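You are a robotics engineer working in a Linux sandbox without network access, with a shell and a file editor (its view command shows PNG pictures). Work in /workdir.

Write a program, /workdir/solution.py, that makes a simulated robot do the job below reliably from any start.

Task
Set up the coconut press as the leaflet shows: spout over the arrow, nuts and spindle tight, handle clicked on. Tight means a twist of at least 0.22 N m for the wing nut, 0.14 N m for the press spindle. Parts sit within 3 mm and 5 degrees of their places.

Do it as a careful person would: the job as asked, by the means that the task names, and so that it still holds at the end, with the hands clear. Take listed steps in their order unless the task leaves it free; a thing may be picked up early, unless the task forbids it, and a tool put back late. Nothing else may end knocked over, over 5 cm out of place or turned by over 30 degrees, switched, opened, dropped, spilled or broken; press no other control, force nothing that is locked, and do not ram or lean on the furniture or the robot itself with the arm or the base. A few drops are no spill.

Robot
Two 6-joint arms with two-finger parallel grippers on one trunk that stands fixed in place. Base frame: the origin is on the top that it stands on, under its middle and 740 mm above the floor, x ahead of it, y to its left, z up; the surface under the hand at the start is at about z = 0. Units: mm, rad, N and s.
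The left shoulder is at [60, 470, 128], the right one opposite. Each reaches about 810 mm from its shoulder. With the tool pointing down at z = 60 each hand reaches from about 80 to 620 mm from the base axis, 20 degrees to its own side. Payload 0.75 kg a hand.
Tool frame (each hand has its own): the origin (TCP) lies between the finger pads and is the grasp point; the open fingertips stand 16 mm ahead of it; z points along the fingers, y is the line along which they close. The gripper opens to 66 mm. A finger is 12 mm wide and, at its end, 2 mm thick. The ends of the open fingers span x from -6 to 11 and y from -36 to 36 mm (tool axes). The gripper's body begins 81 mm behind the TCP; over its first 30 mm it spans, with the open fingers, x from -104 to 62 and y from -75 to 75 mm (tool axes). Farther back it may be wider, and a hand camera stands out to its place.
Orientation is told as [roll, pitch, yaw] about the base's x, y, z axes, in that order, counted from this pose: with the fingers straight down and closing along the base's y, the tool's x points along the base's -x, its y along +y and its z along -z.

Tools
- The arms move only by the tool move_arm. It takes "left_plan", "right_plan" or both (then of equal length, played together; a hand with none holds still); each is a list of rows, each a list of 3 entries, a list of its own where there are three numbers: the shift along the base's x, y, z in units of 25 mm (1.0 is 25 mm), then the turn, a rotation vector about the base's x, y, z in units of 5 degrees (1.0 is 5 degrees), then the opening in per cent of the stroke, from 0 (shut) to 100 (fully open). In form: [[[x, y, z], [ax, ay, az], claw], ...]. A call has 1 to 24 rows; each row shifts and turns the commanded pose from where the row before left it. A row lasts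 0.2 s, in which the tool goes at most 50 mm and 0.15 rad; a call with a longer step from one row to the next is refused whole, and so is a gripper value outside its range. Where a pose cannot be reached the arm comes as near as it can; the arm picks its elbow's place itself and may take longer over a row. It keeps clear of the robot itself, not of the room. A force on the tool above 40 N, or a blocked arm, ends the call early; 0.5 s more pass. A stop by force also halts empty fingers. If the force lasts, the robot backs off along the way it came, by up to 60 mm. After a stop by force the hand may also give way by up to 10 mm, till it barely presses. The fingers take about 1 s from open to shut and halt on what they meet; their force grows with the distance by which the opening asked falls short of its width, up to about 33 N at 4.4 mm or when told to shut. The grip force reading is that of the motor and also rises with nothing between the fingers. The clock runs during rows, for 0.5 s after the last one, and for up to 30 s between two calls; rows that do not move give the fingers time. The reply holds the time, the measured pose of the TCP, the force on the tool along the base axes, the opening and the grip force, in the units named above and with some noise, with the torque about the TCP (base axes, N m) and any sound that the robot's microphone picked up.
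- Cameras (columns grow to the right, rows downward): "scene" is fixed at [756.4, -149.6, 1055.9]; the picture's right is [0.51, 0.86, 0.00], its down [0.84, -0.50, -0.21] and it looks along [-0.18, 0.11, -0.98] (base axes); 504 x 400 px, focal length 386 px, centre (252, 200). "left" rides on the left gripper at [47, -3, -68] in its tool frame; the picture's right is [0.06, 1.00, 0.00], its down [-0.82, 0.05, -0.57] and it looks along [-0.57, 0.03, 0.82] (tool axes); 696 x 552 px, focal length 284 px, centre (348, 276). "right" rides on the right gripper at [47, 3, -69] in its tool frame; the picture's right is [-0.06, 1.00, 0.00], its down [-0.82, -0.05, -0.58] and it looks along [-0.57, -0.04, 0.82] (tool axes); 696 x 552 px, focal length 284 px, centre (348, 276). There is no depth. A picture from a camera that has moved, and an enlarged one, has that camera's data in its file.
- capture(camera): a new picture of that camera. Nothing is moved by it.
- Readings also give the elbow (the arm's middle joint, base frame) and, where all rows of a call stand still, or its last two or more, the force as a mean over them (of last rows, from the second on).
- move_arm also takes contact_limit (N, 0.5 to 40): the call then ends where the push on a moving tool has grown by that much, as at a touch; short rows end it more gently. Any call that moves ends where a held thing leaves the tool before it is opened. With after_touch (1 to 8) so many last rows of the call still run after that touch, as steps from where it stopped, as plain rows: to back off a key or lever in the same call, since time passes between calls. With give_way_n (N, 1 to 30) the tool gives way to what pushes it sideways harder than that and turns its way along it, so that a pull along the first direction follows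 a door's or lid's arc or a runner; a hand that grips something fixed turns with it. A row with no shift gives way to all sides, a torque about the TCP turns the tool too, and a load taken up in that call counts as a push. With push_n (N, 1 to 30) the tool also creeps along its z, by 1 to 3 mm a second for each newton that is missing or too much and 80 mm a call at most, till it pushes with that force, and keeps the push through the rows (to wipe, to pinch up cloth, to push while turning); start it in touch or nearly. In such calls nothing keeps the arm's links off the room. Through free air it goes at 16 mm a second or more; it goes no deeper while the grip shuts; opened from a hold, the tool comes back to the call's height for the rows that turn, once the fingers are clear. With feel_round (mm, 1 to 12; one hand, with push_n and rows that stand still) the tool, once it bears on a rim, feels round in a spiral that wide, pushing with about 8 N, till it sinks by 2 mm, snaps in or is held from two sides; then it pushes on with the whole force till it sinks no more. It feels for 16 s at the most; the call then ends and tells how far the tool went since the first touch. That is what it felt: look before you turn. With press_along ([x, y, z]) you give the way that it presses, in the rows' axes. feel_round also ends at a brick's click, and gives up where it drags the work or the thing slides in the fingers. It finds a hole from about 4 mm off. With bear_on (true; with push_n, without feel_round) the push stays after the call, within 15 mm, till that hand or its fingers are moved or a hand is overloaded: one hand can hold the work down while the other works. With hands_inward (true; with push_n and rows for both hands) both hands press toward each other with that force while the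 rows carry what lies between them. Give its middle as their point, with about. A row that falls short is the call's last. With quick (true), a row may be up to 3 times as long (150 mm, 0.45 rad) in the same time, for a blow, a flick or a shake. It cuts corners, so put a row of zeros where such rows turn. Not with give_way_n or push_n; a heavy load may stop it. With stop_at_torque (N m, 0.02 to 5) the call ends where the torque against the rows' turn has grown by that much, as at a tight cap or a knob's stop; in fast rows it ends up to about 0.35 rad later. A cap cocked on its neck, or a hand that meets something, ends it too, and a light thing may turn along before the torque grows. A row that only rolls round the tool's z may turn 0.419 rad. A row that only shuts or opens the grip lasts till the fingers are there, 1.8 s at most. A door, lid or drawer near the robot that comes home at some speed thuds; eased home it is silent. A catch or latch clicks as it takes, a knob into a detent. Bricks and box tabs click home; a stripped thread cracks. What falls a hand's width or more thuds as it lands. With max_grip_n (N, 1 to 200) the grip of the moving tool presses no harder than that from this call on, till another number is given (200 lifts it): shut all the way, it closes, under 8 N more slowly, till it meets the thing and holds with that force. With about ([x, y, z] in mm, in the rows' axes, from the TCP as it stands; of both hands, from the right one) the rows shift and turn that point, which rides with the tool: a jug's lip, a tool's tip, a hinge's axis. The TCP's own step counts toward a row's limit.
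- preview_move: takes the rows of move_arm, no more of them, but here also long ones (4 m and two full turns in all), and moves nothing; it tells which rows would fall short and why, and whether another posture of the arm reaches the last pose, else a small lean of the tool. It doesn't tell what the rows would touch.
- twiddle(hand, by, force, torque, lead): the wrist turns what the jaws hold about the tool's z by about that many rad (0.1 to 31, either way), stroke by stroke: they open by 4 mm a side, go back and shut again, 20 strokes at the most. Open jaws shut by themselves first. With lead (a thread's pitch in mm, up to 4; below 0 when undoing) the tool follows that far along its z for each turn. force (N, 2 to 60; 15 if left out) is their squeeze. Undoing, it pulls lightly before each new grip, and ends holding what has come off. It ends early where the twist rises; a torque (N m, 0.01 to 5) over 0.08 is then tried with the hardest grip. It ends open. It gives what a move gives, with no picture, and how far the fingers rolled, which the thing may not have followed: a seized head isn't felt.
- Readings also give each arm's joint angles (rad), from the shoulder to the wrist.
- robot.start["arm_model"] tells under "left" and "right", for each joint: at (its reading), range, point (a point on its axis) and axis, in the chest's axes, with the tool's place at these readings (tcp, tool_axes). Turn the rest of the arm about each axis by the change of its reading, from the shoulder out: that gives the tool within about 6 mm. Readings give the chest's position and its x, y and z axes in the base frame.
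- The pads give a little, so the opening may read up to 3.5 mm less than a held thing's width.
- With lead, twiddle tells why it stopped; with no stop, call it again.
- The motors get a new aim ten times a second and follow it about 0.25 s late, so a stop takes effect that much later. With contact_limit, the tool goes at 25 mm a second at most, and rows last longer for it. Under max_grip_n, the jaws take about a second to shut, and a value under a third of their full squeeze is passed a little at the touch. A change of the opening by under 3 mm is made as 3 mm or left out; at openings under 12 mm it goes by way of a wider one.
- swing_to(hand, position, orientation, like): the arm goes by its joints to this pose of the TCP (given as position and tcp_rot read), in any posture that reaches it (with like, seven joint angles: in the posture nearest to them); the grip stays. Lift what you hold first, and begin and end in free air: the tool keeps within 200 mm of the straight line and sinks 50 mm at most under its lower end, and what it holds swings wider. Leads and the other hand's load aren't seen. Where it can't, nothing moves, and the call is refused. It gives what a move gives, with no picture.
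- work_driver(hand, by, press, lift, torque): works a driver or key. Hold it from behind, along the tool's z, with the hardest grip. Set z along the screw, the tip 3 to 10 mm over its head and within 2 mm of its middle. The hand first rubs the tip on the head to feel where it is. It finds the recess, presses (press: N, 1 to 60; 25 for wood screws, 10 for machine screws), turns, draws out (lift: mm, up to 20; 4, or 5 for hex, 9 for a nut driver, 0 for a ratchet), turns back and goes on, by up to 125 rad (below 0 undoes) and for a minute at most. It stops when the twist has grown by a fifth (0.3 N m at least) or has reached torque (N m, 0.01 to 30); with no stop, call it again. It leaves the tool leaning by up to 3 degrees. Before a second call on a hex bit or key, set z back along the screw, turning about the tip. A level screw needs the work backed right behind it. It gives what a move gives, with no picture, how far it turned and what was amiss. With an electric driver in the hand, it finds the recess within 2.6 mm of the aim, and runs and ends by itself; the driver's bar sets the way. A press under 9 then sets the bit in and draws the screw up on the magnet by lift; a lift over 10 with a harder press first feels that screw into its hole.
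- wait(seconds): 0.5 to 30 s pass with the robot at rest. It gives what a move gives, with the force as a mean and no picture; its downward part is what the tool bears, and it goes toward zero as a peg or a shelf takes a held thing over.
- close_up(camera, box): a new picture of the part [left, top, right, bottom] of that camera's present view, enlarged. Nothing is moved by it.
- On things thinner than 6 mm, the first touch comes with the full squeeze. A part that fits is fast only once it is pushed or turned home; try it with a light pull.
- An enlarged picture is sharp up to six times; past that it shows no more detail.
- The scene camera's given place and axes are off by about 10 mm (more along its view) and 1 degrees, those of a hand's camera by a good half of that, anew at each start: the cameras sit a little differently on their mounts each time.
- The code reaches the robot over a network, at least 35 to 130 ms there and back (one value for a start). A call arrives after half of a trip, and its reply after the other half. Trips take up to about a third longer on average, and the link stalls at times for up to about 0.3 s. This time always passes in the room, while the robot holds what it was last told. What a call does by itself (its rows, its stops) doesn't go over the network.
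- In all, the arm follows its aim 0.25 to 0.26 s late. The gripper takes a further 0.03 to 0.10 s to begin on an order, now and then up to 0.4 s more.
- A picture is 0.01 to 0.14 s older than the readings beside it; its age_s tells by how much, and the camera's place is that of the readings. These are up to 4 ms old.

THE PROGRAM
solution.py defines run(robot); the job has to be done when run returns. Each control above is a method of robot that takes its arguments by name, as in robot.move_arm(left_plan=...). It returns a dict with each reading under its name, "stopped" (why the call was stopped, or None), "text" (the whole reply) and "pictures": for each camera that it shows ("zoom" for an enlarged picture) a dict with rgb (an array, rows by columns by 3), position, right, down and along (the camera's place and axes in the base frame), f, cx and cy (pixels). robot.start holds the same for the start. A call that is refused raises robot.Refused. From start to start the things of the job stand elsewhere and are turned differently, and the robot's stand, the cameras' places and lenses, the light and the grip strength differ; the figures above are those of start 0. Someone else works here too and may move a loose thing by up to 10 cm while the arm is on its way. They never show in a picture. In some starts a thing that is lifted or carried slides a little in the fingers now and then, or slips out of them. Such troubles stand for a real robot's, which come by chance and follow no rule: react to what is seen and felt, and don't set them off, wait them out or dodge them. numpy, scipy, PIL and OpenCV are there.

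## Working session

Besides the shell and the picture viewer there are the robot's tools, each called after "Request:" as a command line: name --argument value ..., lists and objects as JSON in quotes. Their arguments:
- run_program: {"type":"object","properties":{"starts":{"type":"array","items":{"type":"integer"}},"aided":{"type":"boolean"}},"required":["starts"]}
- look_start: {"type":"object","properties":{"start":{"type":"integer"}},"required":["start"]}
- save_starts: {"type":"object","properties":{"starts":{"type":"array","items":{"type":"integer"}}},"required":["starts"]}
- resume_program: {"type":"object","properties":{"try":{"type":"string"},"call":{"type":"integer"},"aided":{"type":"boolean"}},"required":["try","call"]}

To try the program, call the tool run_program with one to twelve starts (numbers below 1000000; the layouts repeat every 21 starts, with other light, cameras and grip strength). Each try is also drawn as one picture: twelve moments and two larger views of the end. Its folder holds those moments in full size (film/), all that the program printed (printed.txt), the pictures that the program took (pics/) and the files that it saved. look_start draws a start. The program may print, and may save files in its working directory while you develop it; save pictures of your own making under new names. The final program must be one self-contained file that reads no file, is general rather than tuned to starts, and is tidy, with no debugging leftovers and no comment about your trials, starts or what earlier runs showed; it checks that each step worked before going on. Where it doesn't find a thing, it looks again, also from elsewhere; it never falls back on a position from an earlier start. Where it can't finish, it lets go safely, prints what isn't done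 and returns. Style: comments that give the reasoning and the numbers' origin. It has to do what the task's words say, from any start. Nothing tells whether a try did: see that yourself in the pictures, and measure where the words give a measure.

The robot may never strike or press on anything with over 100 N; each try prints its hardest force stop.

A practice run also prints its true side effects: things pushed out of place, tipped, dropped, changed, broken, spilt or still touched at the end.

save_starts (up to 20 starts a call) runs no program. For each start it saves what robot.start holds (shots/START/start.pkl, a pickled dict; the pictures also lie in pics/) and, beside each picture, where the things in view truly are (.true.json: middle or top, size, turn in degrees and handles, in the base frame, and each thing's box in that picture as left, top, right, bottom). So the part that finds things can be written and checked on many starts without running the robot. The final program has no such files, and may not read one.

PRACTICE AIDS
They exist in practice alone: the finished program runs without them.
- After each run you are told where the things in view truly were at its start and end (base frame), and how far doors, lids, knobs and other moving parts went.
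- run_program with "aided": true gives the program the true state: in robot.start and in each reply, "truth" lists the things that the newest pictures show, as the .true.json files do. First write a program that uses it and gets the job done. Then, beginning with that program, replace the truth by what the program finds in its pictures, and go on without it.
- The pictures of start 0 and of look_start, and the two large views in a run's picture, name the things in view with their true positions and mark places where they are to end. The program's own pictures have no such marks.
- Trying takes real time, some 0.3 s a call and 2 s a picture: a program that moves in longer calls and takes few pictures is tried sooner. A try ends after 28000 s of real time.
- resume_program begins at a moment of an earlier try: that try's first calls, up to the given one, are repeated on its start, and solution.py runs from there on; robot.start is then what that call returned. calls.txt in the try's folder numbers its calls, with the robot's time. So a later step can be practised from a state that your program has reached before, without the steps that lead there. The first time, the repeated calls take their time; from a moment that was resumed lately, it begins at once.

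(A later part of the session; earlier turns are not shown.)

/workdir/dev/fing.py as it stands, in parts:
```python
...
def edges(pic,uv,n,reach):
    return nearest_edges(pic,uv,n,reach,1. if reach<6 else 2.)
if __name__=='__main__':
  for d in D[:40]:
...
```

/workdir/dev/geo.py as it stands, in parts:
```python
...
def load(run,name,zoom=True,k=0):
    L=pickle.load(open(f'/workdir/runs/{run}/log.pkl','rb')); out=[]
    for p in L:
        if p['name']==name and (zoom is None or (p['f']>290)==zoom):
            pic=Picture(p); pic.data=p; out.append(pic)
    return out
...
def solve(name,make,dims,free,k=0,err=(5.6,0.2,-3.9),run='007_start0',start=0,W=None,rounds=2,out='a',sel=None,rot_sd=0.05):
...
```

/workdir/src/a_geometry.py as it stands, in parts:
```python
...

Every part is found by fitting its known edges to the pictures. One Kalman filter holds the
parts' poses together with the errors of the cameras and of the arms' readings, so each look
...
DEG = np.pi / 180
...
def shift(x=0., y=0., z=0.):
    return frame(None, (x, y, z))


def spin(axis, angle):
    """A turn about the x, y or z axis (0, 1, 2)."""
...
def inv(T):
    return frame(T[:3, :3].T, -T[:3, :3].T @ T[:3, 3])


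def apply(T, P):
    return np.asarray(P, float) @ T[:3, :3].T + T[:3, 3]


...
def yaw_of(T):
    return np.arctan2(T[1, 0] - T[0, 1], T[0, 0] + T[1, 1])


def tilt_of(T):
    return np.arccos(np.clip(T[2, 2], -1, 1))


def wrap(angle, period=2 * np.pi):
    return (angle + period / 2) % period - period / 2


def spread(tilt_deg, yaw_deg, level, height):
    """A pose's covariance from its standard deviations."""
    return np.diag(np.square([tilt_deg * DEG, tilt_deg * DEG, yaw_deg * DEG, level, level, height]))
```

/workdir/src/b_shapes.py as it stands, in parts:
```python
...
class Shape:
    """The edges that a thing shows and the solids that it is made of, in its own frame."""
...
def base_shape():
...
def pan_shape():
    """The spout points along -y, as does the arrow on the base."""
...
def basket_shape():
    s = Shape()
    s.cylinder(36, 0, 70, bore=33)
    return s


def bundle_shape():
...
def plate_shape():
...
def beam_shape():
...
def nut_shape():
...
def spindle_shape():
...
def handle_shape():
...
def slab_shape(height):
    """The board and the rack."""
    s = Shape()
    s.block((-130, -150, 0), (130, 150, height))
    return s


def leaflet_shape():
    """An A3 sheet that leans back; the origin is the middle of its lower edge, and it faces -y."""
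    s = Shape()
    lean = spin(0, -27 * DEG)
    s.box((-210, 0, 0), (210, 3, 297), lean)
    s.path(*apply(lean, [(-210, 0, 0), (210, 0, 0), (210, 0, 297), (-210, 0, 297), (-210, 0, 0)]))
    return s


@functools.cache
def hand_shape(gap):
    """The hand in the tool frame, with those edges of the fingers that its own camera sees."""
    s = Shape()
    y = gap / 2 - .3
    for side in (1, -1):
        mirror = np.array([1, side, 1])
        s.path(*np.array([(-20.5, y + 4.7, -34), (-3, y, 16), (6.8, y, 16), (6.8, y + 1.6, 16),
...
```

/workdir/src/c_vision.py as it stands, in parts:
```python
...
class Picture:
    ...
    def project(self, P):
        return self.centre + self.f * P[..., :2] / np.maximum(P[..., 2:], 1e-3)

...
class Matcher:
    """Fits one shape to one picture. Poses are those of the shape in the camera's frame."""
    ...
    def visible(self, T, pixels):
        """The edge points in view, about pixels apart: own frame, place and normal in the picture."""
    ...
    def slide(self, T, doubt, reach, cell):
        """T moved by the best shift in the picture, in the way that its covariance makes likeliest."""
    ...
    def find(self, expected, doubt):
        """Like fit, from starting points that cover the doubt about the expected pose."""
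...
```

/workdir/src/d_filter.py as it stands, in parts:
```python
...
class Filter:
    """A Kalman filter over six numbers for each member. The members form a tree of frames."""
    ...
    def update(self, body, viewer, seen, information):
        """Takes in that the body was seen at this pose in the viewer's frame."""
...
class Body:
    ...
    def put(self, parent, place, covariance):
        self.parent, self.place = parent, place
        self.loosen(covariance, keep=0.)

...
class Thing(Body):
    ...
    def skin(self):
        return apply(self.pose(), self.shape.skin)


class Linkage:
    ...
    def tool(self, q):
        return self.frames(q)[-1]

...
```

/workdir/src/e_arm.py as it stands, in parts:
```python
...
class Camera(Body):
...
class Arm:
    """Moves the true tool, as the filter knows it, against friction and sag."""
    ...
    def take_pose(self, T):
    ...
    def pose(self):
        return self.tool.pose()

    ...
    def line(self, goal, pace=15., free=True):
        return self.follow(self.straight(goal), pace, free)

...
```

Request:
run_program --starts '[1,3,4,6,8,9,10,11,12,13]' --aided true

```text
start 1: the program ran to its end; ended at 32 s after 22 calls; force stops 0; side effects: none; picture: runs/013_start1/film.png
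truly, at the start (base frame, mm): coconut press base middle [530.0, 59.0, 80.0], turned 88.0 degrees; drip pan middle [599.0, -180.0, 23.0], turned 90.0 degrees; pierced basket middle [399.0, -335.0, 45.0], turned -38.0 degrees; grated coconut bundle middle [646.0, -292.0, 38.0], turned 78.0 degrees; pressing plate middle [527.0, -306.0, 28.0], turned 15.0 degrees; cross beam middle [656.0, 329.0, 41.0], turned 92.0 degrees; wing nut middle [578.0, 262.0, 40.0], turned 92.0 degrees; wing nut middle [576.0, 336.0, 40.0], turned 92.0 degrees; press spindle middle [493.0, 404.0, 49.0], turned 92.0 degrees; red press handle middle [477.0, 293.0, 37.0], turned 92.0 degrees; coconut press leaflet middle [178.0, 41.0, 133.0], turned 88.0 degrees; press parts rack middle [555.0, 346.0, 15.0], turned 92.0 degrees; press parts board middle [530.0, -235.0, 5.0], turned 90.0 degrees
truly, at the end (base frame, mm): coconut press base middle [530.0, 59.0, 80.0], turned 88.0 degrees; drip pan middle [599.0, -180.0, 23.0], turned 90.0 degrees; pierced basket middle [399.0, -335.0, 45.0], turned -38.0 degrees; grated coconut bundle middle [646.0, -292.0, 38.0], turned 78.0 degrees; pressing plate middle [527.0, -306.0, 28.0], turned 15.0 degrees; cross beam middle [656.0, 329.0, 41.0], turned 92.0 degrees; wing nut middle [578.0, 262.0, 40.0], turned 92.0 degrees; wing nut middle [576.0, 336.0, 40.0], turned 92.0 degrees; press spindle middle [493.0, 404.0, 49.0], turned 92.0 degrees; red press handle middle [477.0, 293.0, 37.0], turned 92.0 degrees; press parts rack middle [555.0, 346.0, 15.0], turned 92.0 degrees; press parts board middle [530.0, -235.0, 5.0], turned 90.0 degrees

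start 3: the program ran to its end; ended at 32 s after 22 calls; force stops 0; side effects: none; picture: runs/013_start3/film.png
truly, at the start (base frame, mm): coconut press base middle [524.0, -23.0, 80.0], turned 100.0 degrees; drip pan middle [593.0, -272.0, 23.0], turned -27.0 degrees; pierced basket middle [394.0, -362.0, 45.0], turned 81.0 degrees; grated coconut bundle middle [412.0, -460.0, 38.0], turned 73.0 degrees; pressing plate middle [546.0, -423.0, 28.0], turned 4.0 degrees; cross beam middle [647.0, 223.0, 41.0], turned 92.0 degrees; wing nut middle [570.0, 155.0, 40.0], turned 92.0 degrees; wing nut middle [567.0, 230.0, 40.0], turned 92.0 degrees; press spindle middle [485.0, 297.0, 49.0], turned 92.0 degrees; red press handle middle [469.0, 186.0, 37.0], turned 92.0 degrees; coconut press leaflet middle [210.0, -19.0, 133.0], turned 88.0 degrees; press parts board middle [530.0, -335.0, 5.0], turned 90.0 degrees; press parts rack middle [547.0, 239.0, 15.0], turned 92.0 degrees
truly, at the end (base frame, mm): coconut press base middle [524.0, -23.0, 80.0], turned 100.0 degrees; drip pan middle [593.0, -272.0, 23.0], turned -27.0 degrees; pierced basket middle [394.0, -362.0, 45.0], turned 81.0 degrees; grated coconut bundle middle [412.0, -460.0, 38.0], turned 73.0 degrees; pressing plate middle [546.0, -423.0, 28.0], turned 4.0 degrees; cross beam middle [647.0, 223.0, 41.0], turned 92.0 degrees; wing nut middle [570.0, 155.0, 40.0], turned 92.0 degrees; wing nut middle [567.0, 230.0, 40.0], turned 92.0 degrees; press spindle middle [485.0, 297.0, 49.0], turned 92.0 degrees; red press handle middle [469.0, 186.0, 37.0], turned 92.0 degrees; press parts board middle [530.0, -335.0, 5.0], turned 90.0 degrees; press parts rack middle [547.0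, 239.0, 15.0], turned 92.0 degrees

start 4: the program ran to its end; ended at 31 s after 22 calls; force stops 0; side effects: none; picture: runs/013_start4/film.png
truly, at the start (base frame, mm): coconut press base middle [534.0, 71.0, 80.0], turned 87.0 degrees; drip pan middle [618.0, -213.0, 23.0], turned 85.0 degrees; pierced basket middle [443.0, -345.0, 45.0], turned 11.0 degrees; grated coconut bundle middle [464.0, -194.0, 38.0], turned 85.0 degrees; pressing plate middle [562.0, -313.0, 28.0], turned -23.0 degrees; cross beam middle [659.0, 327.0, 41.0], turned 88.0 degrees; wing nut middle [576.0, 265.0, 40.0], turned 88.0 degrees; wing nut middle [579.0, 340.0, 40.0], turned 88.0 degrees; press spindle middle [502.0, 413.0, 49.0], turned 88.0 degrees; red press handle middle [478.0, 304.0, 37.0], turned 88.0 degrees; coconut press leaflet middle [190.0, 70.0, 133.0], turned 83.0 degrees; press parts rack middle [560.0, 351.0, 15.0], turned 88.0 degrees; press parts board middle [543.0, -262.0, 5.0], turned 85.0 degrees
truly, at the end (base frame, mm): coconut press base middle [534.0, 71.0, 80.0], turned 87.0 degrees; drip pan middle [618.0, -213.0, 23.0], turned 85.0 degrees; pierced basket middle [443.0, -345.0, 45.0], turned 11.0 degrees; grated coconut bundle middle [464.0, -194.0, 38.0], turned 85.0 degrees; pressing plate middle [562.0, -313.0, 28.0], turned -23.0 degrees; cross beam middle [659.0, 327.0, 41.0], turned 88.0 degrees; wing nut middle [576.0, 265.0, 40.0], turned 88.0 degrees; wing nut middle [579.0, 340.0, 40.0], turned 88.0 degrees; press spindle middle [502.0, 413.0, 49.0], turned 88.0 degrees; red press handle middle [478.0, 304.0, 37.0], turned 88.0 degrees; press parts rack middle [560.0, 351.0, 15.0], turned 88.0 degrees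; press parts board middle [543.0, -262.0, 5.0], turned 85.0 degrees

start 6: the program ran to its end; ended at 30 s after 22 calls; force stops 0; side effects: none; picture: runs/013_start6/film.png
truly, at the start (base frame, mm): coconut press base middle [509.0, 63.0, 80.0], turned 87.0 degrees; drip pan middle [613.0, -209.0, 23.0], turned 16.0 degrees; pierced basket middle [399.0, -360.0, 42.0], turned -67.0 degrees; grated coconut bundle middle [445.0, -175.0, 38.0], turned 90.0 degrees; pressing plate middle [612.0, -352.0, 28.0], turned 146.0 degrees; cross beam middle [659.0, 319.0, 41.0], turned 90.0 degrees; wing nut middle [579.0, 254.0, 40.0], turned 90.0 degrees; wing nut middle [579.0, 329.0, 40.0], turned 90.0 degrees; press spindle middle [498.0, 398.0, 49.0], turned 90.0 degrees; red press handle middle [479.0, 288.0, 37.0], turned 90.0 degrees; coconut press leaflet middle [192.0, 21.0, 133.0], turned 89.0 degrees; press parts board middle [530.0, -235.0, 5.0], turned 90.0 degrees; press parts rack middle [559.0, 339.0, 15.0], turned 90.0 degrees
truly, at the end (base frame, mm): coconut press base middle [509.0, 63.0, 80.0], turned 87.0 degrees; drip pan middle [613.0, -209.0, 23.0], turned 16.0 degrees; pierced basket middle [399.0, -360.0, 42.0], turned -67.0 degrees; grated coconut bundle middle [445.0, -175.0, 38.0], turned 90.0 degrees; pressing plate middle [612.0, -352.0, 28.0], turned 146.0 degrees; cross beam middle [659.0, 319.0, 41.0], turned 90.0 degrees; wing nut middle [579.0, 254.0, 40.0], turned 90.0 degrees; wing nut middle [579.0, 329.0, 40.0], turned 90.0 degrees; press spindle middle [498.0, 398.0, 49.0], turned 90.0 degrees; red press handle middle [479.0, 288.0, 37.0], turned 90.0 degrees; press parts rack middle [559.0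, 339.0, 15.0], turned 90.0 degrees; press parts board middle [530.0, -235.0, 5.0], turned 90.0 degrees

start 8: the program ran to its end; ended at 30 s after 22 calls; force stops 0; side effects: none; picture: runs/013_start8/film.png
truly, at the start (base frame, mm): coconut press base middle [500.0, 50.0, 80.0], turned 90.0 degrees; drip pan middle [649.0, -197.0, 23.0], turned 74.0 degrees; pierced basket middle [417.0, -351.0, 45.0], turned 168.0 degrees; grated coconut bundle middle [633.0, -21.0, 28.0], turned 126.0 degrees; pressing plate middle [579.0, -349.0, 28.0], turned -84.0 degrees; cross beam middle [641.0, 335.0, 41.0], turned 99.0 degrees; wing nut middle [572.0, 259.0, 40.0], turned 99.0 degrees; wing nut middle [560.0, 333.0, 40.0], turned 99.0 degrees; press spindle middle [470.0, 390.0, 49.0], turned 99.0 degrees; red press handle middle [467.0, 278.0, 37.0], turned 99.0 degrees; coconut press leaflet middle [173.0, 88.0, 133.0], turned 87.0 degrees; press parts board middle [532.0, -239.0, 5.0], turned 91.0 degrees; press parts rack middle [539.0, 340.0, 15.0], turned 99.0 degrees
truly, at the end (base frame, mm): coconut press base middle [500.0, 50.0, 80.0], turned 90.0 degrees; drip pan middle [649.0, -197.0, 23.0], turned 74.0 degrees; pierced basket middle [417.0, -351.0, 45.0], turned 168.0 degrees; grated coconut bundle middle [633.0, -21.0, 28.0], turned 126.0 degrees; pressing plate middle [579.0, -349.0, 28.0], turned -84.0 degrees; cross beam middle [641.0, 335.0, 41.0], turned 99.0 degrees; wing nut middle [572.0, 259.0, 40.0], turned 99.0 degrees; wing nut middle [560.0, 333.0, 40.0], turned 99.0 degrees; press spindle middle [470.0, 390.0, 49.0], turned 99.0 degrees; red press handle middle [467.0, 278.0, 37.0], turned 99.0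 degrees; press parts rack middle [539.0, 340.0, 15.0], turned 99.0 degrees; press parts board middle [532.0, -239.0, 5.0], turned 91.0 degrees

start 9: the program ran to its end; ended at 32 s after 22 calls; force stops 0; side effects: none; picture: runs/013_start9/film.png
truly, at the start (base frame, mm): coconut press base middle [506.0, 76.0, 80.0], turned 88.0 degrees; drip pan middle [653.0, -348.0, 23.0], turned 16.0 degrees; pierced basket middle [518.0, -332.0, 45.0], turned -175.0 degrees; grated coconut bundle middle [563.0, -150.0, 38.0], turned 39.0 degrees; pressing plate middle [368.0, -304.0, 24.0], turned -102.0 degrees; cross beam middle [646.0, 321.0, 41.0], turned 93.0 degrees; wing nut middle [570.0, 251.0, 40.0], turned 93.0 degrees; wing nut middle [566.0, 326.0, 40.0], turned 93.0 degrees; press spindle middle [482.0, 392.0, 49.0], turned 93.0 degrees; red press handle middle [468.0, 281.0, 37.0], turned 93.0 degrees; coconut press leaflet middle [186.0, 83.0, 133.0], turned 91.0 degrees; press parts rack middle [545.0, 335.0, 15.0], turned 93.0 degrees; press parts board middle [537.0, -251.0, 5.0], turned 88.0 degrees
truly, at the end (base frame, mm): coconut press base middle [506.0, 76.0, 80.0], turned 88.0 degrees; drip pan middle [653.0, -348.0, 23.0], turned 16.0 degrees; pierced basket middle [518.0, -332.0, 45.0], turned -175.0 degrees; grated coconut bundle middle [563.0, -150.0, 38.0], turned 39.0 degrees; pressing plate middle [368.0, -304.0, 24.0], turned -102.0 degrees; cross beam middle [646.0, 321.0, 41.0], turned 93.0 degrees; wing nut middle [570.0, 251.0, 40.0], turned 93.0 degrees; wing nut middle [566.0, 326.0, 40.0], turned 93.0 degrees; press spindle middle [482.0, 392.0, 49.0], turned 93.0 degrees; red press handle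 middle [468.0, 281.0, 37.0], turned 93.0 degrees; press parts rack middle [545.0, 335.0, 15.0], turned 93.0 degrees; press parts board middle [537.0, -251.0, 5.0], turned 88.0 degrees

start 10: the program ran to its end; ended at 29 s after 22 calls; force stops 0; side effects: none; picture: runs/013_start10/film.png
truly, at the start (base frame, mm): coconut press base middle [524.0, 72.0, 80.0], turned 104.0 degrees; drip pan middle [613.0, -196.0, 23.0], turned -92.0 degrees; pierced basket middle [363.0, -362.0, 40.0], turned -90.0 degrees; grated coconut bundle middle [498.0, -329.0, 38.0], turned -78.0 degrees; pressing plate middle [622.0, -323.0, 28.0], turned 4.0 degrees; cross beam middle [654.0, 337.0, 41.0], turned 92.0 degrees; wing nut middle [577.0, 270.0, 40.0], turned 92.0 degrees; wing nut middle [574.0, 344.0, 40.0], turned 92.0 degrees; press spindle middle [491.0, 412.0, 49.0], turned 92.0 degrees; red press handle middle [475.0, 301.0, 37.0], turned 92.0 degrees; coconut press leaflet middle [196.0, 71.0, 133.0], turned 96.0 degrees; press parts board middle [530.0, -235.0, 5.0], turned 90.0 degrees
truly, at the end (base frame, mm): coconut press base middle [524.0, 72.0, 80.0], turned 104.0 degrees; drip pan middle [613.0, -196.0, 23.0], turned -92.0 degrees; pierced basket middle [363.0, -362.0, 40.0], turned -90.0 degrees; grated coconut bundle middle [498.0, -329.0, 38.0], turned -78.0 degrees; pressing plate middle [622.0, -323.0, 28.0], turned 4.0 degrees; cross beam middle [654.0, 337.0, 41.0], turned 92.0 degrees; wing nut middle [577.0, 270.0, 40.0], turned 92.0 degrees; wing nut middle [574.0, 344.0, 40.0], turned 92.0 degrees; press spindle middle [491.0, 412.0, 49.0], turned 92.0 degrees; red press handle middle [475.0, 301.0,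 37.0], turned 92.0 degrees; press parts rack middle [553.0, 354.0, 15.0], turned 92.0 degrees; press parts board middle [530.0, -235.0, 5.0], turned 90.0 degrees

start 11: the program ran to its end; ended at 31 s after 22 calls; force stops 0; side effects: none; picture: runs/013_start11/film.png
truly, at the start (base frame, mm): coconut press base middle [505.0, 75.0, 80.0], turned 92.0 degrees; drip pan middle [591.0, -173.0, 23.0], turned -99.0 degrees; pierced basket middle [409.0, -368.0, 43.0], turned -63.0 degrees; grated coconut bundle middle [640.0, 36.0, 28.0], turned 32.0 degrees; pressing plate middle [597.0, -340.0, 28.0], turned -153.0 degrees; cross beam middle [640.0, 310.0, 41.0], turned 88.0 degrees; wing nut middle [558.0, 248.0, 40.0], turned 88.0 degrees; wing nut middle [561.0, 323.0, 40.0], turned 88.0 degrees; press spindle middle [484.0, 396.0, 49.0], turned 88.0 degrees; red press handle middle [459.0, 287.0, 37.0], turned 88.0 degrees; coconut press leaflet middle [193.0, 74.0, 133.0], turned 89.0 degrees; press parts board middle [530.0, -235.0, 5.0], turned 90.0 degrees
truly, at the end (base frame, mm): coconut press base middle [505.0, 75.0, 80.0], turned 92.0 degrees; drip pan middle [591.0, -173.0, 23.0], turned -99.0 degrees; pierced basket middle [409.0, -368.0, 43.0], turned -63.0 degrees; grated coconut bundle middle [640.0, 36.0, 28.0], turned 32.0 degrees; pressing plate middle [597.0, -340.0, 28.0], turned -153.0 degrees; cross beam middle [640.0, 310.0, 41.0], turned 88.0 degrees; wing nut middle [558.0, 248.0, 40.0], turned 88.0 degrees; wing nut middle [561.0, 323.0, 40.0], turned 88.0 degrees; press spindle middle [484.0, 396.0, 49.0], turned 88.0 degrees; red press handle middle [459.0, 287.0, 37.0], turned 88.0 degrees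; press parts rack middle [541.0, 334.0, 15.0], turned 88.0 degrees; press parts board middle [530.0, -235.0, 5.0], turned 90.0 degrees

start 12: the program ran to its end; ended at 30 s after 22 calls; force stops 0; side effects: none; picture: runs/013_start12/film.png
truly, at the start (base frame, mm): coconut press base middle [527.0, 70.0, 80.0], turned 97.0 degrees; drip pan middle [573.0, -202.0, 23.0], turned 175.0 degrees; pierced basket middle [480.0, -328.0, 45.0], turned 89.0 degrees; grated coconut bundle middle [384.0, -326.0, 28.0], turned 16.0 degrees; pressing plate middle [573.0, -356.0, 28.0], turned 102.0 degrees; cross beam middle [653.0, 313.0, 41.0], turned 85.0 degrees; wing nut middle [567.0, 256.0, 40.0], turned 85.0 degrees; wing nut middle [574.0, 331.0, 40.0], turned 85.0 degrees; press spindle middle [501.0, 408.0, 49.0], turned 85.0 degrees; red press handle middle [471.0, 300.0, 37.0], turned 85.0 degrees; coconut press leaflet middle [178.0, 47.0, 133.0], turned 86.0 degrees; press parts board middle [566.0, -259.0, 5.0], turned 89.0 degrees; press parts rack middle [555.0, 342.0, 15.0], turned 85.0 degrees
truly, at the end (base frame, mm): coconut press base middle [527.0, 70.0, 80.0], turned 97.0 degrees; drip pan middle [573.0, -202.0, 23.0], turned 175.0 degrees; pierced basket middle [480.0, -328.0, 45.0], turned 89.0 degrees; grated coconut bundle middle [384.0, -326.0, 28.0], turned 16.0 degrees; pressing plate middle [573.0, -356.0, 28.0], turned 102.0 degrees; cross beam middle [653.0, 313.0, 41.0], turned 85.0 degrees; wing nut middle [567.0, 256.0, 40.0], turned 85.0 degrees; wing nut middle [574.0, 331.0, 40.0], turned 85.0 degrees; press spindle middle [501.0, 408.0, 49.0], turned 85.0 degrees; red press handle middle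 [471.0, 300.0, 37.0], turned 85.0 degrees; press parts rack middle [555.0, 342.0, 15.0], turned 85.0 degrees; press parts board middle [566.0, -259.0, 5.0], turned 89.0 degrees

start 13: the program ran to its end; ended at 31 s after 22 calls; force stops 0; side effects: none; picture: runs/013_start13/film.png
truly, at the start (base frame, mm): coconut press base middle [511.0, 76.0, 80.0], turned 93.0 degrees; drip pan middle [635.0, -149.0, 23.0], turned -87.0 degrees; pierced basket middle [367.0, -299.0, 41.0], turned 63.0 degrees; grated coconut bundle middle [462.0, -194.0, 38.0], turned 88.0 degrees; pressing plate middle [569.0, -347.0, 28.0], turned -14.0 degrees; cross beam middle [659.0, 330.0, 41.0], turned 88.0 degrees; wing nut middle [577.0, 267.0, 40.0], turned 88.0 degrees; wing nut middle [580.0, 342.0, 40.0], turned 88.0 degrees; press spindle middle [502.0, 414.0, 49.0], turned 88.0 degrees; red press handle middle [479.0, 305.0, 37.0], turned 88.0 degrees; coconut press leaflet middle [182.0, 47.0, 133.0], turned 94.0 degrees; press parts rack middle [560.0, 353.0, 15.0], turned 88.0 degrees
truly, at the end (base frame, mm): coconut press base middle [511.0, 76.0, 80.0], turned 93.0 degrees; drip pan middle [635.0, -149.0, 23.0], turned -87.0 degrees; pierced basket middle [367.0, -299.0, 41.0], turned 63.0 degrees; grated coconut bundle middle [462.0, -194.0, 38.0], turned 88.0 degrees; pressing plate middle [569.0, -347.0, 28.0], turned -14.0 degrees; cross beam middle [659.0, 330.0, 41.0], turned 88.0 degrees; wing nut middle [577.0, 267.0, 40.0], turned 88.0 degrees; wing nut middle [580.0, 342.0, 40.0], turned 88.0 degrees; press spindle middle [502.0, 414.0, 49.0], turned 88.0 degrees; red press handle middle [479.0, 305.0, 37.0], turned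 88.0 degrees; press parts rack middle [560.0, 353.0, 15.0], turned 88.0 degrees; press parts board middle [545.0, -257.0, 5.0], turned 88.0 degrees
```

```bash
cd /workdir; cat > dev/off.py <<'E'
"offline helpers: the solution's names + loading of collected logs"
import glob,pickle,sys,json,time
for _f in sorted(glob.glob('/workdir/src/[a-z]_*.py')): exec(compile(open(_f).read(),_f,'exec'))
np.set_printoptions(precision=1,suppress=True,linewidth=180)
LOGS={int(f.split('start')[1].split('/')[0]):f for f in sorted(glob.glob('/workdir/runs/01[23]_start*/log.pkl'))}
def mont(ims,out,cols=3,sc=1):
    ims=[cv2.resize(i,None,fx=sc,fy=sc,interpolation=cv2.INTER_AREA) if sc!=1 else i for i in ims]
    H=max(i.shape[0] for i in ims);W=max(i.shape[1] for i in ims)
    M=np.zeros((H*((len(ims)+cols-1)//cols),W*cols,3),np.uint8)
    for k,im in enumerate(ims): M[k//cols*H:k//cols*H+im.shape[0],k%cols*W:k%cols*W+im.shape[1]]=im
    cv2.imwrite(out,M)
def dots(im,uv,col=(0,255,0),r=10):
    for u in uv: cv2.circle(im,(int(round(u[0]*16)),int(round(u[1]*16))),r,col,-1,cv2.LINE_AA,4)
    return im
def truths(D):
    T={}
    for p in [{'truth':D['start'].get('truth')}]+D['log']:
        for t in p['truth'] or []:
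            l=T.setdefault(t['name'],[])
            if not any(norm(np.subtract(x['centre'],t['centre']))<3 for x in l): l.append(t)
    return T
E
cd dev && python -c "
from off import *
ims=[]
for s in (2,6,11,13):
    D=pickle.load(open(LOGS[s],'rb'))
    ims+=[p['rgb'][:,:,::-1] for p in D['log'][1:4]]; print([int(p['f']) for p in D['log'][:4]],[p['rgb'].shape for p in D['log'][1:4]])
mont(ims,'../tmp/a.png',3,1)
"
```

```text
[386, 909, 1019, 1272] [(400, 504, 3), (400, 504, 3), (400, 504, 3)]
[427, 890, 830, 1030] [(400, 504, 3), (400, 504, 3), (400, 504, 3)]
[345, 1088, 987, 1223] [(400, 504, 3), (400, 504, 3), (400, 504, 3)]
[384, 1065, 850, 773] [(400, 504, 3), (400, 504, 3), (400, 504, 3)]
```

View /workdir/tmp/a.png

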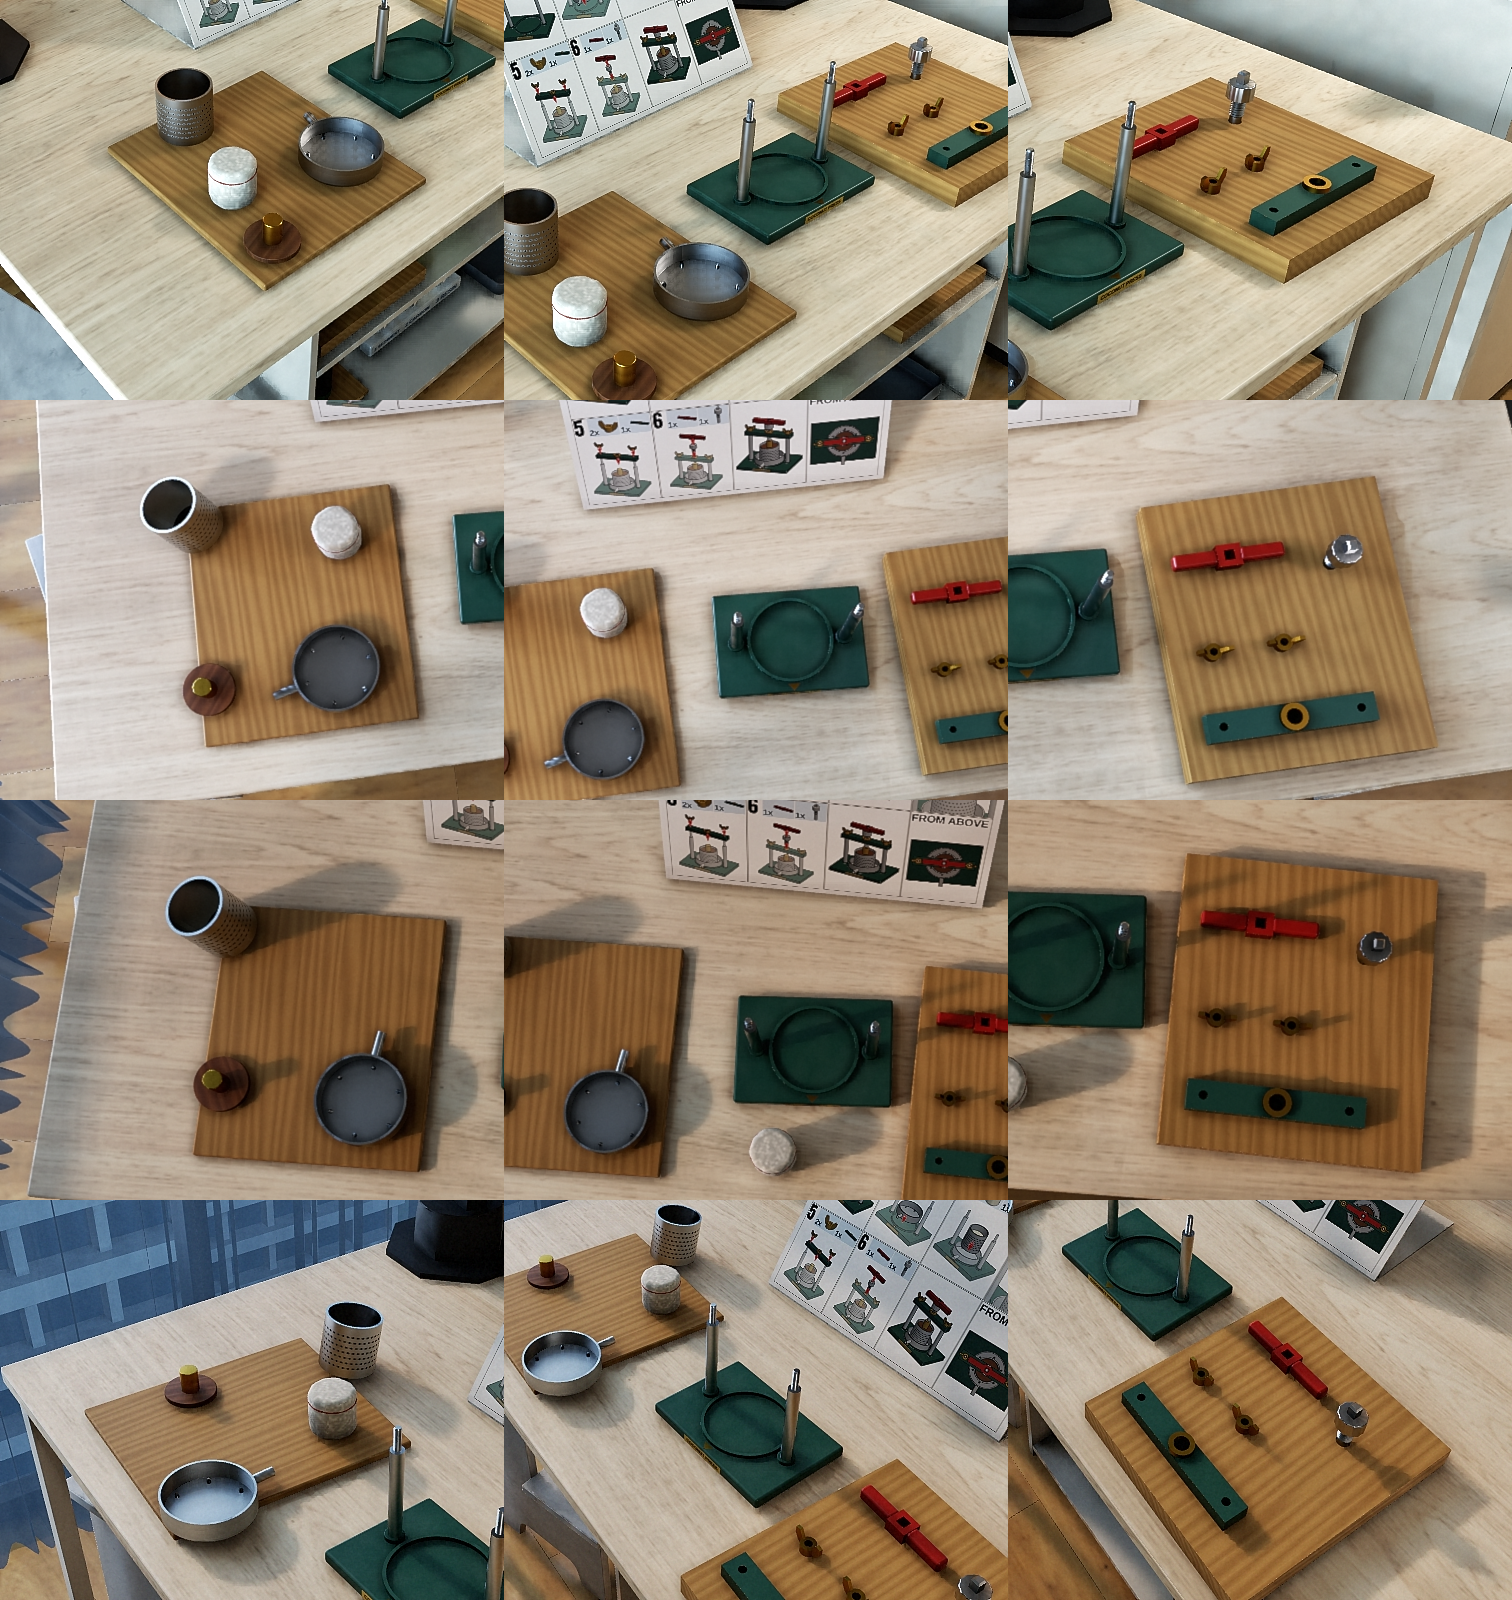

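```bash
cd /workdir/dev && python -c "
from off import *
ims=[]
for s,k in ((2,2),(13,2),(11,0)):
    D=pickle.load(open(LOGS[s],'rb')); t=truths(D)['coconut press leaflet'][0]; p=Picture(D['log'][k])
    W=shift(*t['centre'][:2],0)@spin(2,t['yaw']*DEG)@shift(0,-96.5,0)@spin(0,-27*DEG)
    x,z=np.meshgrid(np.arange(-250,250,.8),np.arange(320,-40,-.8)); uv=p.project(apply(inv(p.read)@W,np.dstack([x,0*x,z]))).astype(np.float32)
    im=cv2.remap(p.rgb[:,:,::-1].copy(),uv[...,0],uv[...,1],cv2.INTER_CUBIC)
    for v in range(-200,201,100): cv2.line(im,(int((v+250)/.8),0),(int((v+250)/.8),15),(0,0,255))
    for v in range(0,301,50): cv2.line(im,(0,int((320-v)/.8)),(15,int((320-v)/.8)),(0,0,255))
    ims.append(im)
mont(ims,'../tmp/a.png',3,1)
"
```

```text
(no output)
```

View /workdir/tmp/a.png

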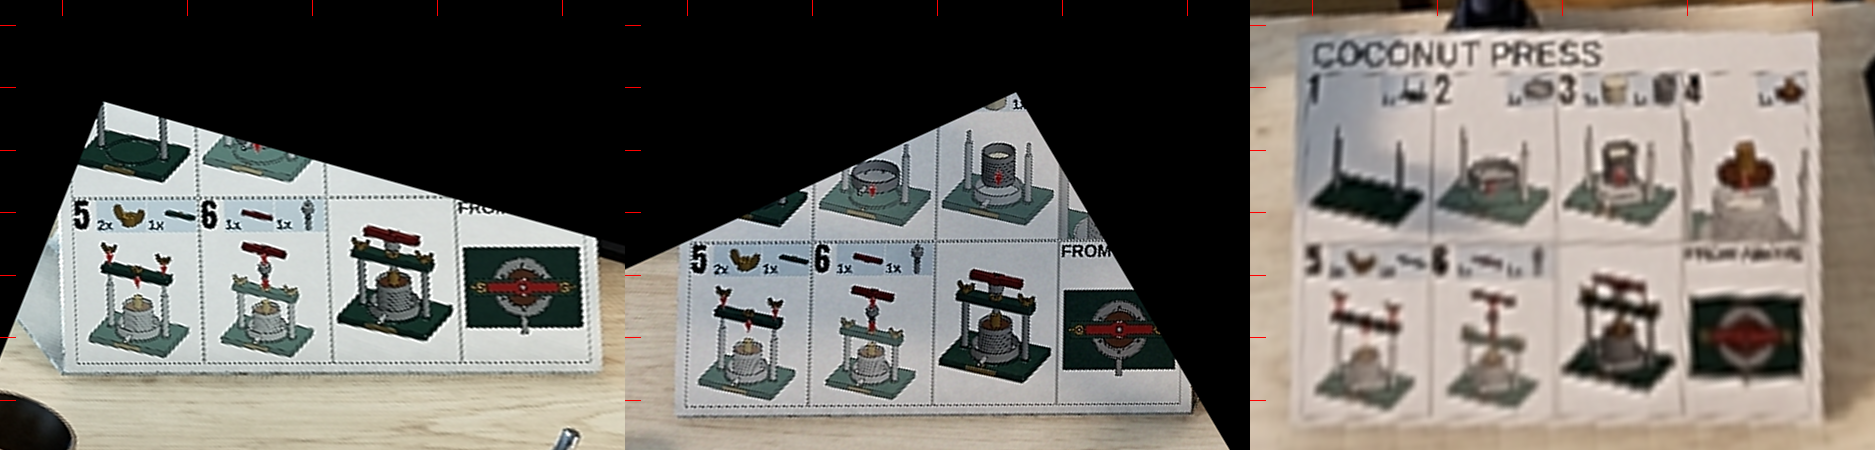

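```bash
cd /workdir/src && python - <<'E'
s=open('b_shapes.py').read()
a=s.index('def leaflet_shape'); b=s.index('@functools.cache')
s=s[:a]+'''def leaflet_shape():
    """An A3 sheet that leans back and faces -y; the origin is the middle of its lower edge.

    White on a pale table shows poorly, so the printed grid and the dark panel count as edges.
    """
    s = Shape()
    lean = spin(0, -28 * DEG)
    s.box((-210, 0, 0), (210, 3, 297), lean)
    frames = [(-210, 210, 0, 297), (-201, 201, 8, 268), (106, 196, 35, 97)]
    paths = [[(x0, z0), (x1, z0), (x1, z1), (x0, z1), (x0, z0)] for x0, x1, z0, z1 in frames]
    for path in paths + [[(-201, 139), (201, 139)]] + [[(x, 8), (x, 268)] for x in (-100, 0, 100)]:
        s.path(*apply(lean, [(x, 0, z) for x, z in path]))
    return s


'''+s[b:]
open('b_shapes.py','w').write(s)
E
cat > f_bench.py <<'E'
# ---------------------------------------------------------------- looking

class Bench:
    """The arms, the cameras and the things on the table."""

    def __init__(self, robot):
        self.robot, self.known = robot, Filter()
        self.left, self.right = self.arms = [Arm(robot, side, self.known) for side in ('left', 'right')]
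        picture = Picture(robot.start['pictures']['scene'])
        self.scene = Camera(self.known, 'scene', None, picture.read, spread(.8, .8, 8., 14.), picture)
        half, quarter = np.pi, np.pi / 2
        self.things = [Thing(self.known, *kind) for kind in (
            ('base', base_shape(), half), ('leaflet', leaflet_shape(), 2 * half),
            ('board', slab_shape(10), half), ('rack', slab_shape(29), half),
            ('pan', pan_shape(), 2 * half), ('basket', basket_shape(), 0), ('plate', plate_shape(), 0),
            ('bundle', bundle_shape(), 0), ('beam', beam_shape(), half), ('handle', handle_shape(), half),
            ('spindle', spindle_shape(), quarter), ('wing nut', nut_shape(), half), ('wing nut', nut_shape(), half))]
        (self.base, self.leaflet, self.board, self.rack, self.pan, self.basket, self.plate, self.bundle,
         self.beam, self.handle, self.spindle, *self.nuts) = self.things

    def shoot(self, camera, points=None, margin=0.):
        """A new picture; enlarged to just show these points of the room and a margin in mm."""
        if points is None:
            data = self.robot.capture(camera=camera.name)['pictures'][camera.name]
        else:
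            wide, C = camera.wide, apply(inv(camera.pose()), points)
            uv, pad = wide.project(C), margin * wide.f / np.maximum(C[:, 2:], 30)
            lo, hi = np.clip([(uv - pad).min(0), (uv + pad).max(0)], 0, wide.size)
            half = wide.size / 2 * np.clip(((hi - lo) / wide.size).max(), 1 / 6, 1)
            middle = np.clip((lo + hi) / 2, half, wide.size - half)
            box = np.round(np.r_[middle - half, middle + half]).astype(int).tolist()
            data = self.robot.close_up(camera=camera.name, box=box)['pictures']['zoom']
        picture = Picture(data)
        for arm in self.arms:
            if camera is arm.camera:  # the joints may have crept since the last move
                arm.take_pose(picture.read @ inv(camera.nominal))
        return picture

    def matcher(self, camera, picture, thing):
        """A matcher that leaves out what the arms and the other things hide."""
        view = inv(camera.pose())
        screens = [(other.shape, view @ other.pose(), 0.) for other in self.things if other.found and other is not thing]
        for arm in self.arms:
            solids = arm.solids()[:1] if camera is arm.camera else arm.solids()
            screens += [(shape, view @ T, -.7 if camera is arm.camera else -4.) for shape, T in solids]
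        return Matcher(picture, thing.shape, screens)

    def accept(self, camera, body, seen, information):
        # However many pixels agree, a shape is no truer than about 0.15 mm and 0.15 degrees.
        floor = spread(.15, .15, .15, .15)
        self.known.update(body, camera, seen, np.linalg.solve(np.eye(6) + information @ floor, information))

    def observe(self, camera, picture, thing, least=.35):
        """Looks for the thing where it is expected, and learns from it. True if it is there."""
        matcher = self.matcher(camera, picture, thing)
        share, seen, information = matcher.find(inv(camera.pose()) @ thing.pose(), self.known.doubt(thing, camera))
        if share >= least:
            self.accept(camera, thing, seen, information)
        return share >= least

    def observe_fingers(self, arm, picture):
        """The fingers in their own camera's picture tell where that camera sits on the hand."""
        matcher = Matcher(picture, hand_shape(round(arm.gap, 1)))
        share, seen, information = matcher.find(inv(arm.camera.place), self.known.doubt(arm.tool, arm.camera))
        if share > .6:
            self.accept(arm.camera, arm.tool, seen, information)
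        return share > .6

    def resting(self, thing, x, y, yaw):
        """The pose of a thing that stands at this place, and the doubt that goes with it."""
        z, doubt = 0., spread(.05, 10., 30., .1)
        if thing in (self.base, self.leaflet, self.board, self.rack):
            return shift(x, y, z) @ spin(2, yaw), doubt
        radius = np.abs(thing.shape.skin[:, 0]).max()
        for slab in (self.board, self.rack):
            u, v, _ = apply(inv(slab.pose()), (x, y, 0))
            outside, top = max(abs(u) - 130, abs(v) - 150), slab.shape.skin[:, 2].max()
            if slab.found and outside < -6:
                z = top
            elif slab.found and outside < radius and slab is self.board:  # it may stand aslant on the edge
                z, doubt = .7 * top, spread(8., 10., 30., 2.5)
        if thing is self.spindle and z > 20:
            z -= 24  # it stands in a hole of the rack
        return shift(x, y, z) @ spin(2, yaw), doubt

    def candidates(self, camera, picture, thing, area, yaws):
        """The likeliest poses of the thing within the area (x0, x1, y0, y1): (share, pose, information)."""
        matcher, view = self.matcher(camera, picture, thing), inv(camera.pose())
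        distance = norm(apply(view, (np.mean(area[:2]), np.mean(area[2:]), 0)))
        stride, pixel = min(70., distance / 8), distance / picture.f
        size = norm(thing.shape.skin[:, :2], axis=1).max()
        cell = int(np.clip(size / 25 / pixel, 2, 6))
        bare, slid = Matcher(picture, thing.shape), []
        for x in np.arange(area[0] + stride / 2, area[1] + stride / 2, stride):
            for y in np.arange(area[2] + stride / 2, area[3] + stride / 2, stride):
                for yaw in yaws:
                    T = view @ self.resting(thing, x, y, yaw)[0]
                    slid.append(bare.slide(T, spread(0, 0, 30., 0), .7 * stride / pixel, cell))
        found, tried = [], []
        for _, T in sorted(slid, key=lambda s: -s[0]):
            W = camera.pose() @ T
            if any(norm(W[:2, 3] - V[:2, 3]) < 8 and abs(wrap(yaw_of(W) - yaw_of(V))) < .3 for V in tried):
                continue
            if self.occupied(thing, W):
                continue
            tried.append(W)
            W, doubt = self.resting(thing, *W[:2, 3], yaw_of(W))
            found.append(matcher.find(view @ W, spread(.7, 0, 0, 5.) + np.minimum(doubt, spread(8., 4., 4., 3.))))
            if len(tried) == 5:
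                break
        return sorted(found, key=lambda f: -f[0])

    def occupied(self, thing, T):
        """Whether another part is known to be where this one would be."""
        if thing in (self.leaflet, self.board, self.rack):
            return False
        others = [t for t in self.things if t.found and t not in (thing, self.leaflet, self.board, self.rack)]
        return any(t.shape.distance(apply(inv(t.pose()) @ T, thing.shape.skin)).min() < -1.2
                   or norm(t.pose()[:3, 3] - T[:3, 3]) < 15 for t in others)

    def search(self, camera, picture, thing, area, yaw=(0., np.pi), least=.4):
        """Finds a thing that stands somewhere in the area, turned by yaw[0] +- yaw[1]."""
        size = norm(thing.shape.skin[:, :2], axis=1).max()
        span = min(2 * yaw[1], thing.period)
        n = 1 + int(span * np.clip(size / 10, 3, 12))
        yaws = yaw[0] + span * ((np.arange(n) + .5) / n - .5)
        for share, seen, information in self.candidates(camera, picture, thing, area, yaws)[:1]:
            if share >= least:
                W = camera.pose() @ seen
                thing.put(None, *self.resting(thing, *W[:2, 3], yaw_of(W)))
                self.accept(camera, thing, seen, information)
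                thing.found = True
                return True
        return False


E
cd ../dev && cat > s1.py <<'E'
from off import *
NAMES=dict(base='coconut press base',leaflet='coconut press leaflet',board='press parts board',rack='press parts rack',pan='drip pan',basket='pierced basket',plate='pressing plate',bundle='grated coconut bundle',beam='cross beam',handle='red press handle',spindle='press spindle'); NAMES['wing nut']='wing nut'
OFF=dict(pan=(0,-14.5,13),leaflet=(0,96.5,133),base=(0,0,80),board=(0,0,5),rack=(0,0,14.5),basket=(0,0,35),plate=(0,0,18),bundle=(0,0,27.5),beam=(0,0,12),handle=(0,0,8),spindle=(0,0,44)); OFF['wing nut']=(0,0,11)
def err(thing,TT):
    c=apply(thing.pose(),OFF[thing.name]); l=TT.get(NAMES[thing.name])
    if not l: return None
    t=min(l,key=lambda t:norm(c-t['centre']))
    return np.r_[c-t['centre'],wrap(yaw_of(thing.pose())-t['yaw']*DEG,thing.period)/DEG if thing.period else 0,tilt_of(thing.pose())/DEG-t['tilt']]
class R: pass
def setq(b,p):
    for a in b.arms: a.take_pose(a.links.tool(p['q'][a.side])); a.gap=p['gap'][a.side]
if __name__=='__main__':
  ims=[]
  for s in [int(a) for a in sys.argv[1:]] or LOGS:
    D=pickle.load(open(LOGS[s],'rb')); TT=truths(D); r=R(); r.start=D['start']; b=Bench(r); L=D['log']; setq(b,L[0])
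    P={p['name']:Picture(p) for p in L[:4]}; out=f'{s}:'; t0=time.time()
    orig=b.candidates
    def cand(*a):
        global last; last=orig(*a); return last
    b.candidates=cand
    Q=(np.pi/2,.4)
    for thing,pic,area,yaw in [(b.base,'mid',(430,640,-100,180),Q),(b.rack,'left',(480,620,200,410),Q),(b.board,'right',(480,620,-400,-190),Q),(b.leaflet,'mid',(220,360,-80,130),Q)]+[(t,'right',(310,730,-510,-20),(0,np.pi)) for t in (b.pan,b.basket,b.plate,b.bundle)]+[(t,'left',(400,700,100,480),(0,np.pi)) for t in (b.beam,b.handle,b.spindle,*b.nuts)]:
        if thing is b.bundle and s in(0,8,11): pic,area='mid',(430,720,-150,150)
        t1=time.time(); ok=b.search(b.scene,P[pic],thing,area,yaw,least=.15); e=err(thing,TT) if ok else None
        W=[b.scene.pose()@f[1] for f in last]; alt=max([f[0] for f,w in zip(last,W) if norm(w[:2,3]-W[0][:2,3])>12] or [0])
        bad=e is None or norm(e[:2])>35 or abs(e[3])>12
        out+=f" {thing.name} {last[0][0] if last else 0:.2f}/{alt:.2f}"+(f' BAD{e}' if bad else '')
    print(out,round(time.time()-t0))
    for n in('right','mid','left'):
        im=P[n].rgb[:,:,::-1].copy()
        for t in b.things:
            if t.found: dots(im,b.matcher(b.scene,P[n],t).visible(inv(b.scene.pose())@t.pose(),4)[1])
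        ims.append(im)
    for p in L[4:]:
        a=b.left if p['cam']=='left' else b.right; setq(b,p); pic=Picture(p); a.take_pose(pic.read@inv(a.camera.nominal))
        out=b.observe_fingers(a,pic),b.observe(a.camera,pic,b.base)
        if not all(out): print('   cal fail',p['cam'],out)
    print('   ',' '.join(f'{t.name}{err(t,TT)}' for t in b.things if t.found and t.name in('base','leaflet','basket','bundle','spindle')).replace('  ',' '))
  mont(ims[:12],'../tmp/a.png',3)
E
python s1.py 2 6 11 13
```

```text
2: base 0.58/0.57 rack 0.81/0.54 board 0.76/0.55 leaflet 0.74/0.69 pan 0.63/0.00 basket 0.65/0.30 plate 0.66/0.30 bundle 0.71/0.36 beam 0.83/0.35 handle 0.60/0.38 spindle 0.50/0.00 wing nut 0.49/0.47 wing nut 0.47/0.17 23
    base[ 7.1 -3.4 -0. -0.6 0. ] leaflet[ 0.5 2.6 0. -1.3 0. ] basket[ 5.7 -3.4 0.  0.  0. ] bundle[ 5.6 -4.2 -0.5 0.  0. ] spindle[ 8.6 -1.1 -0.  2.9 0. ]
6: base 0.69/0.00 rack 0.83/0.00 board 0.72/0.00 leaflet 0.57/0.00 pan 0.58/0.00 basket 0.59/0.30 plate 0.66/0.22 bundle 0.60/0.41 beam 0.78/0.33 handle 0.65/0.33 spindle 0.60/0.00 wing nut 0.49/0.44 wing nut 0.44/0.00 24
    base[ 9.1 -6.1 -0. -1.6 0. ] leaflet[ 5.2 1.5 -0. -1.5 0. ] basket[-2.6 -7.2 -0.4 0. -5.6] bundle[ 4. -5.9 -0.5 0.  0. ] spindle[16.3 -6.  0. -0.2 0. ]
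11: base 0.70/0.00 rack 0.80/0.00 board 0.75/0.00 leaflet 0.67/0.36 pan 0.63/0.00 basket 0.63/0.32 plate 0.65/0.24 bundle 0.44/0.26 beam 0.81/0.36 handle 0.56/0.33 spindle 0.61/0.00 wing nut 0.41/0.40 wing nut 0.40/0.19 24
   cal fail left (False, np.True_)
   cal fail left (False, np.True_)
   cal fail left (False, np.True_)
    base[ 6.1 1.3 -0.  0.6 0. ] leaflet[ 4.4 -1.2 0. -0.2 0. ] basket[ 6.4 -1.8 -1.4 0. -4.2] bundle[ 4.2 0.9 -0.5 0.  0. ] spindle[ 5.6 -0.2 0.  1.7 0. ]
13: base 0.65/0.00 rack 0.82/0.77 board 0.73/0.55 leaflet 0.74/0.67 pan 0.60/0.00 basket 0.59/0.51 plate 0.71/0.30 bundle 0.69/0.53 beam 0.74/0.39 handle 0.65/0.54 spindle 0.59/0.00 wing nut 0.53/0.45 wing nut 0.45/0.35 26
    base[-0.1 -8.  0. -0.8 0. ] leaflet[ -3.8 -10.4 -0.  -1.1  0. ] basket[-2.9 -4.2 -1.1 0.  1. ] bundle[-2.7 -4.6 -0.5 0.  0. ] spindle[ 1.9 -15.9 -0.  2.  0. ]
```

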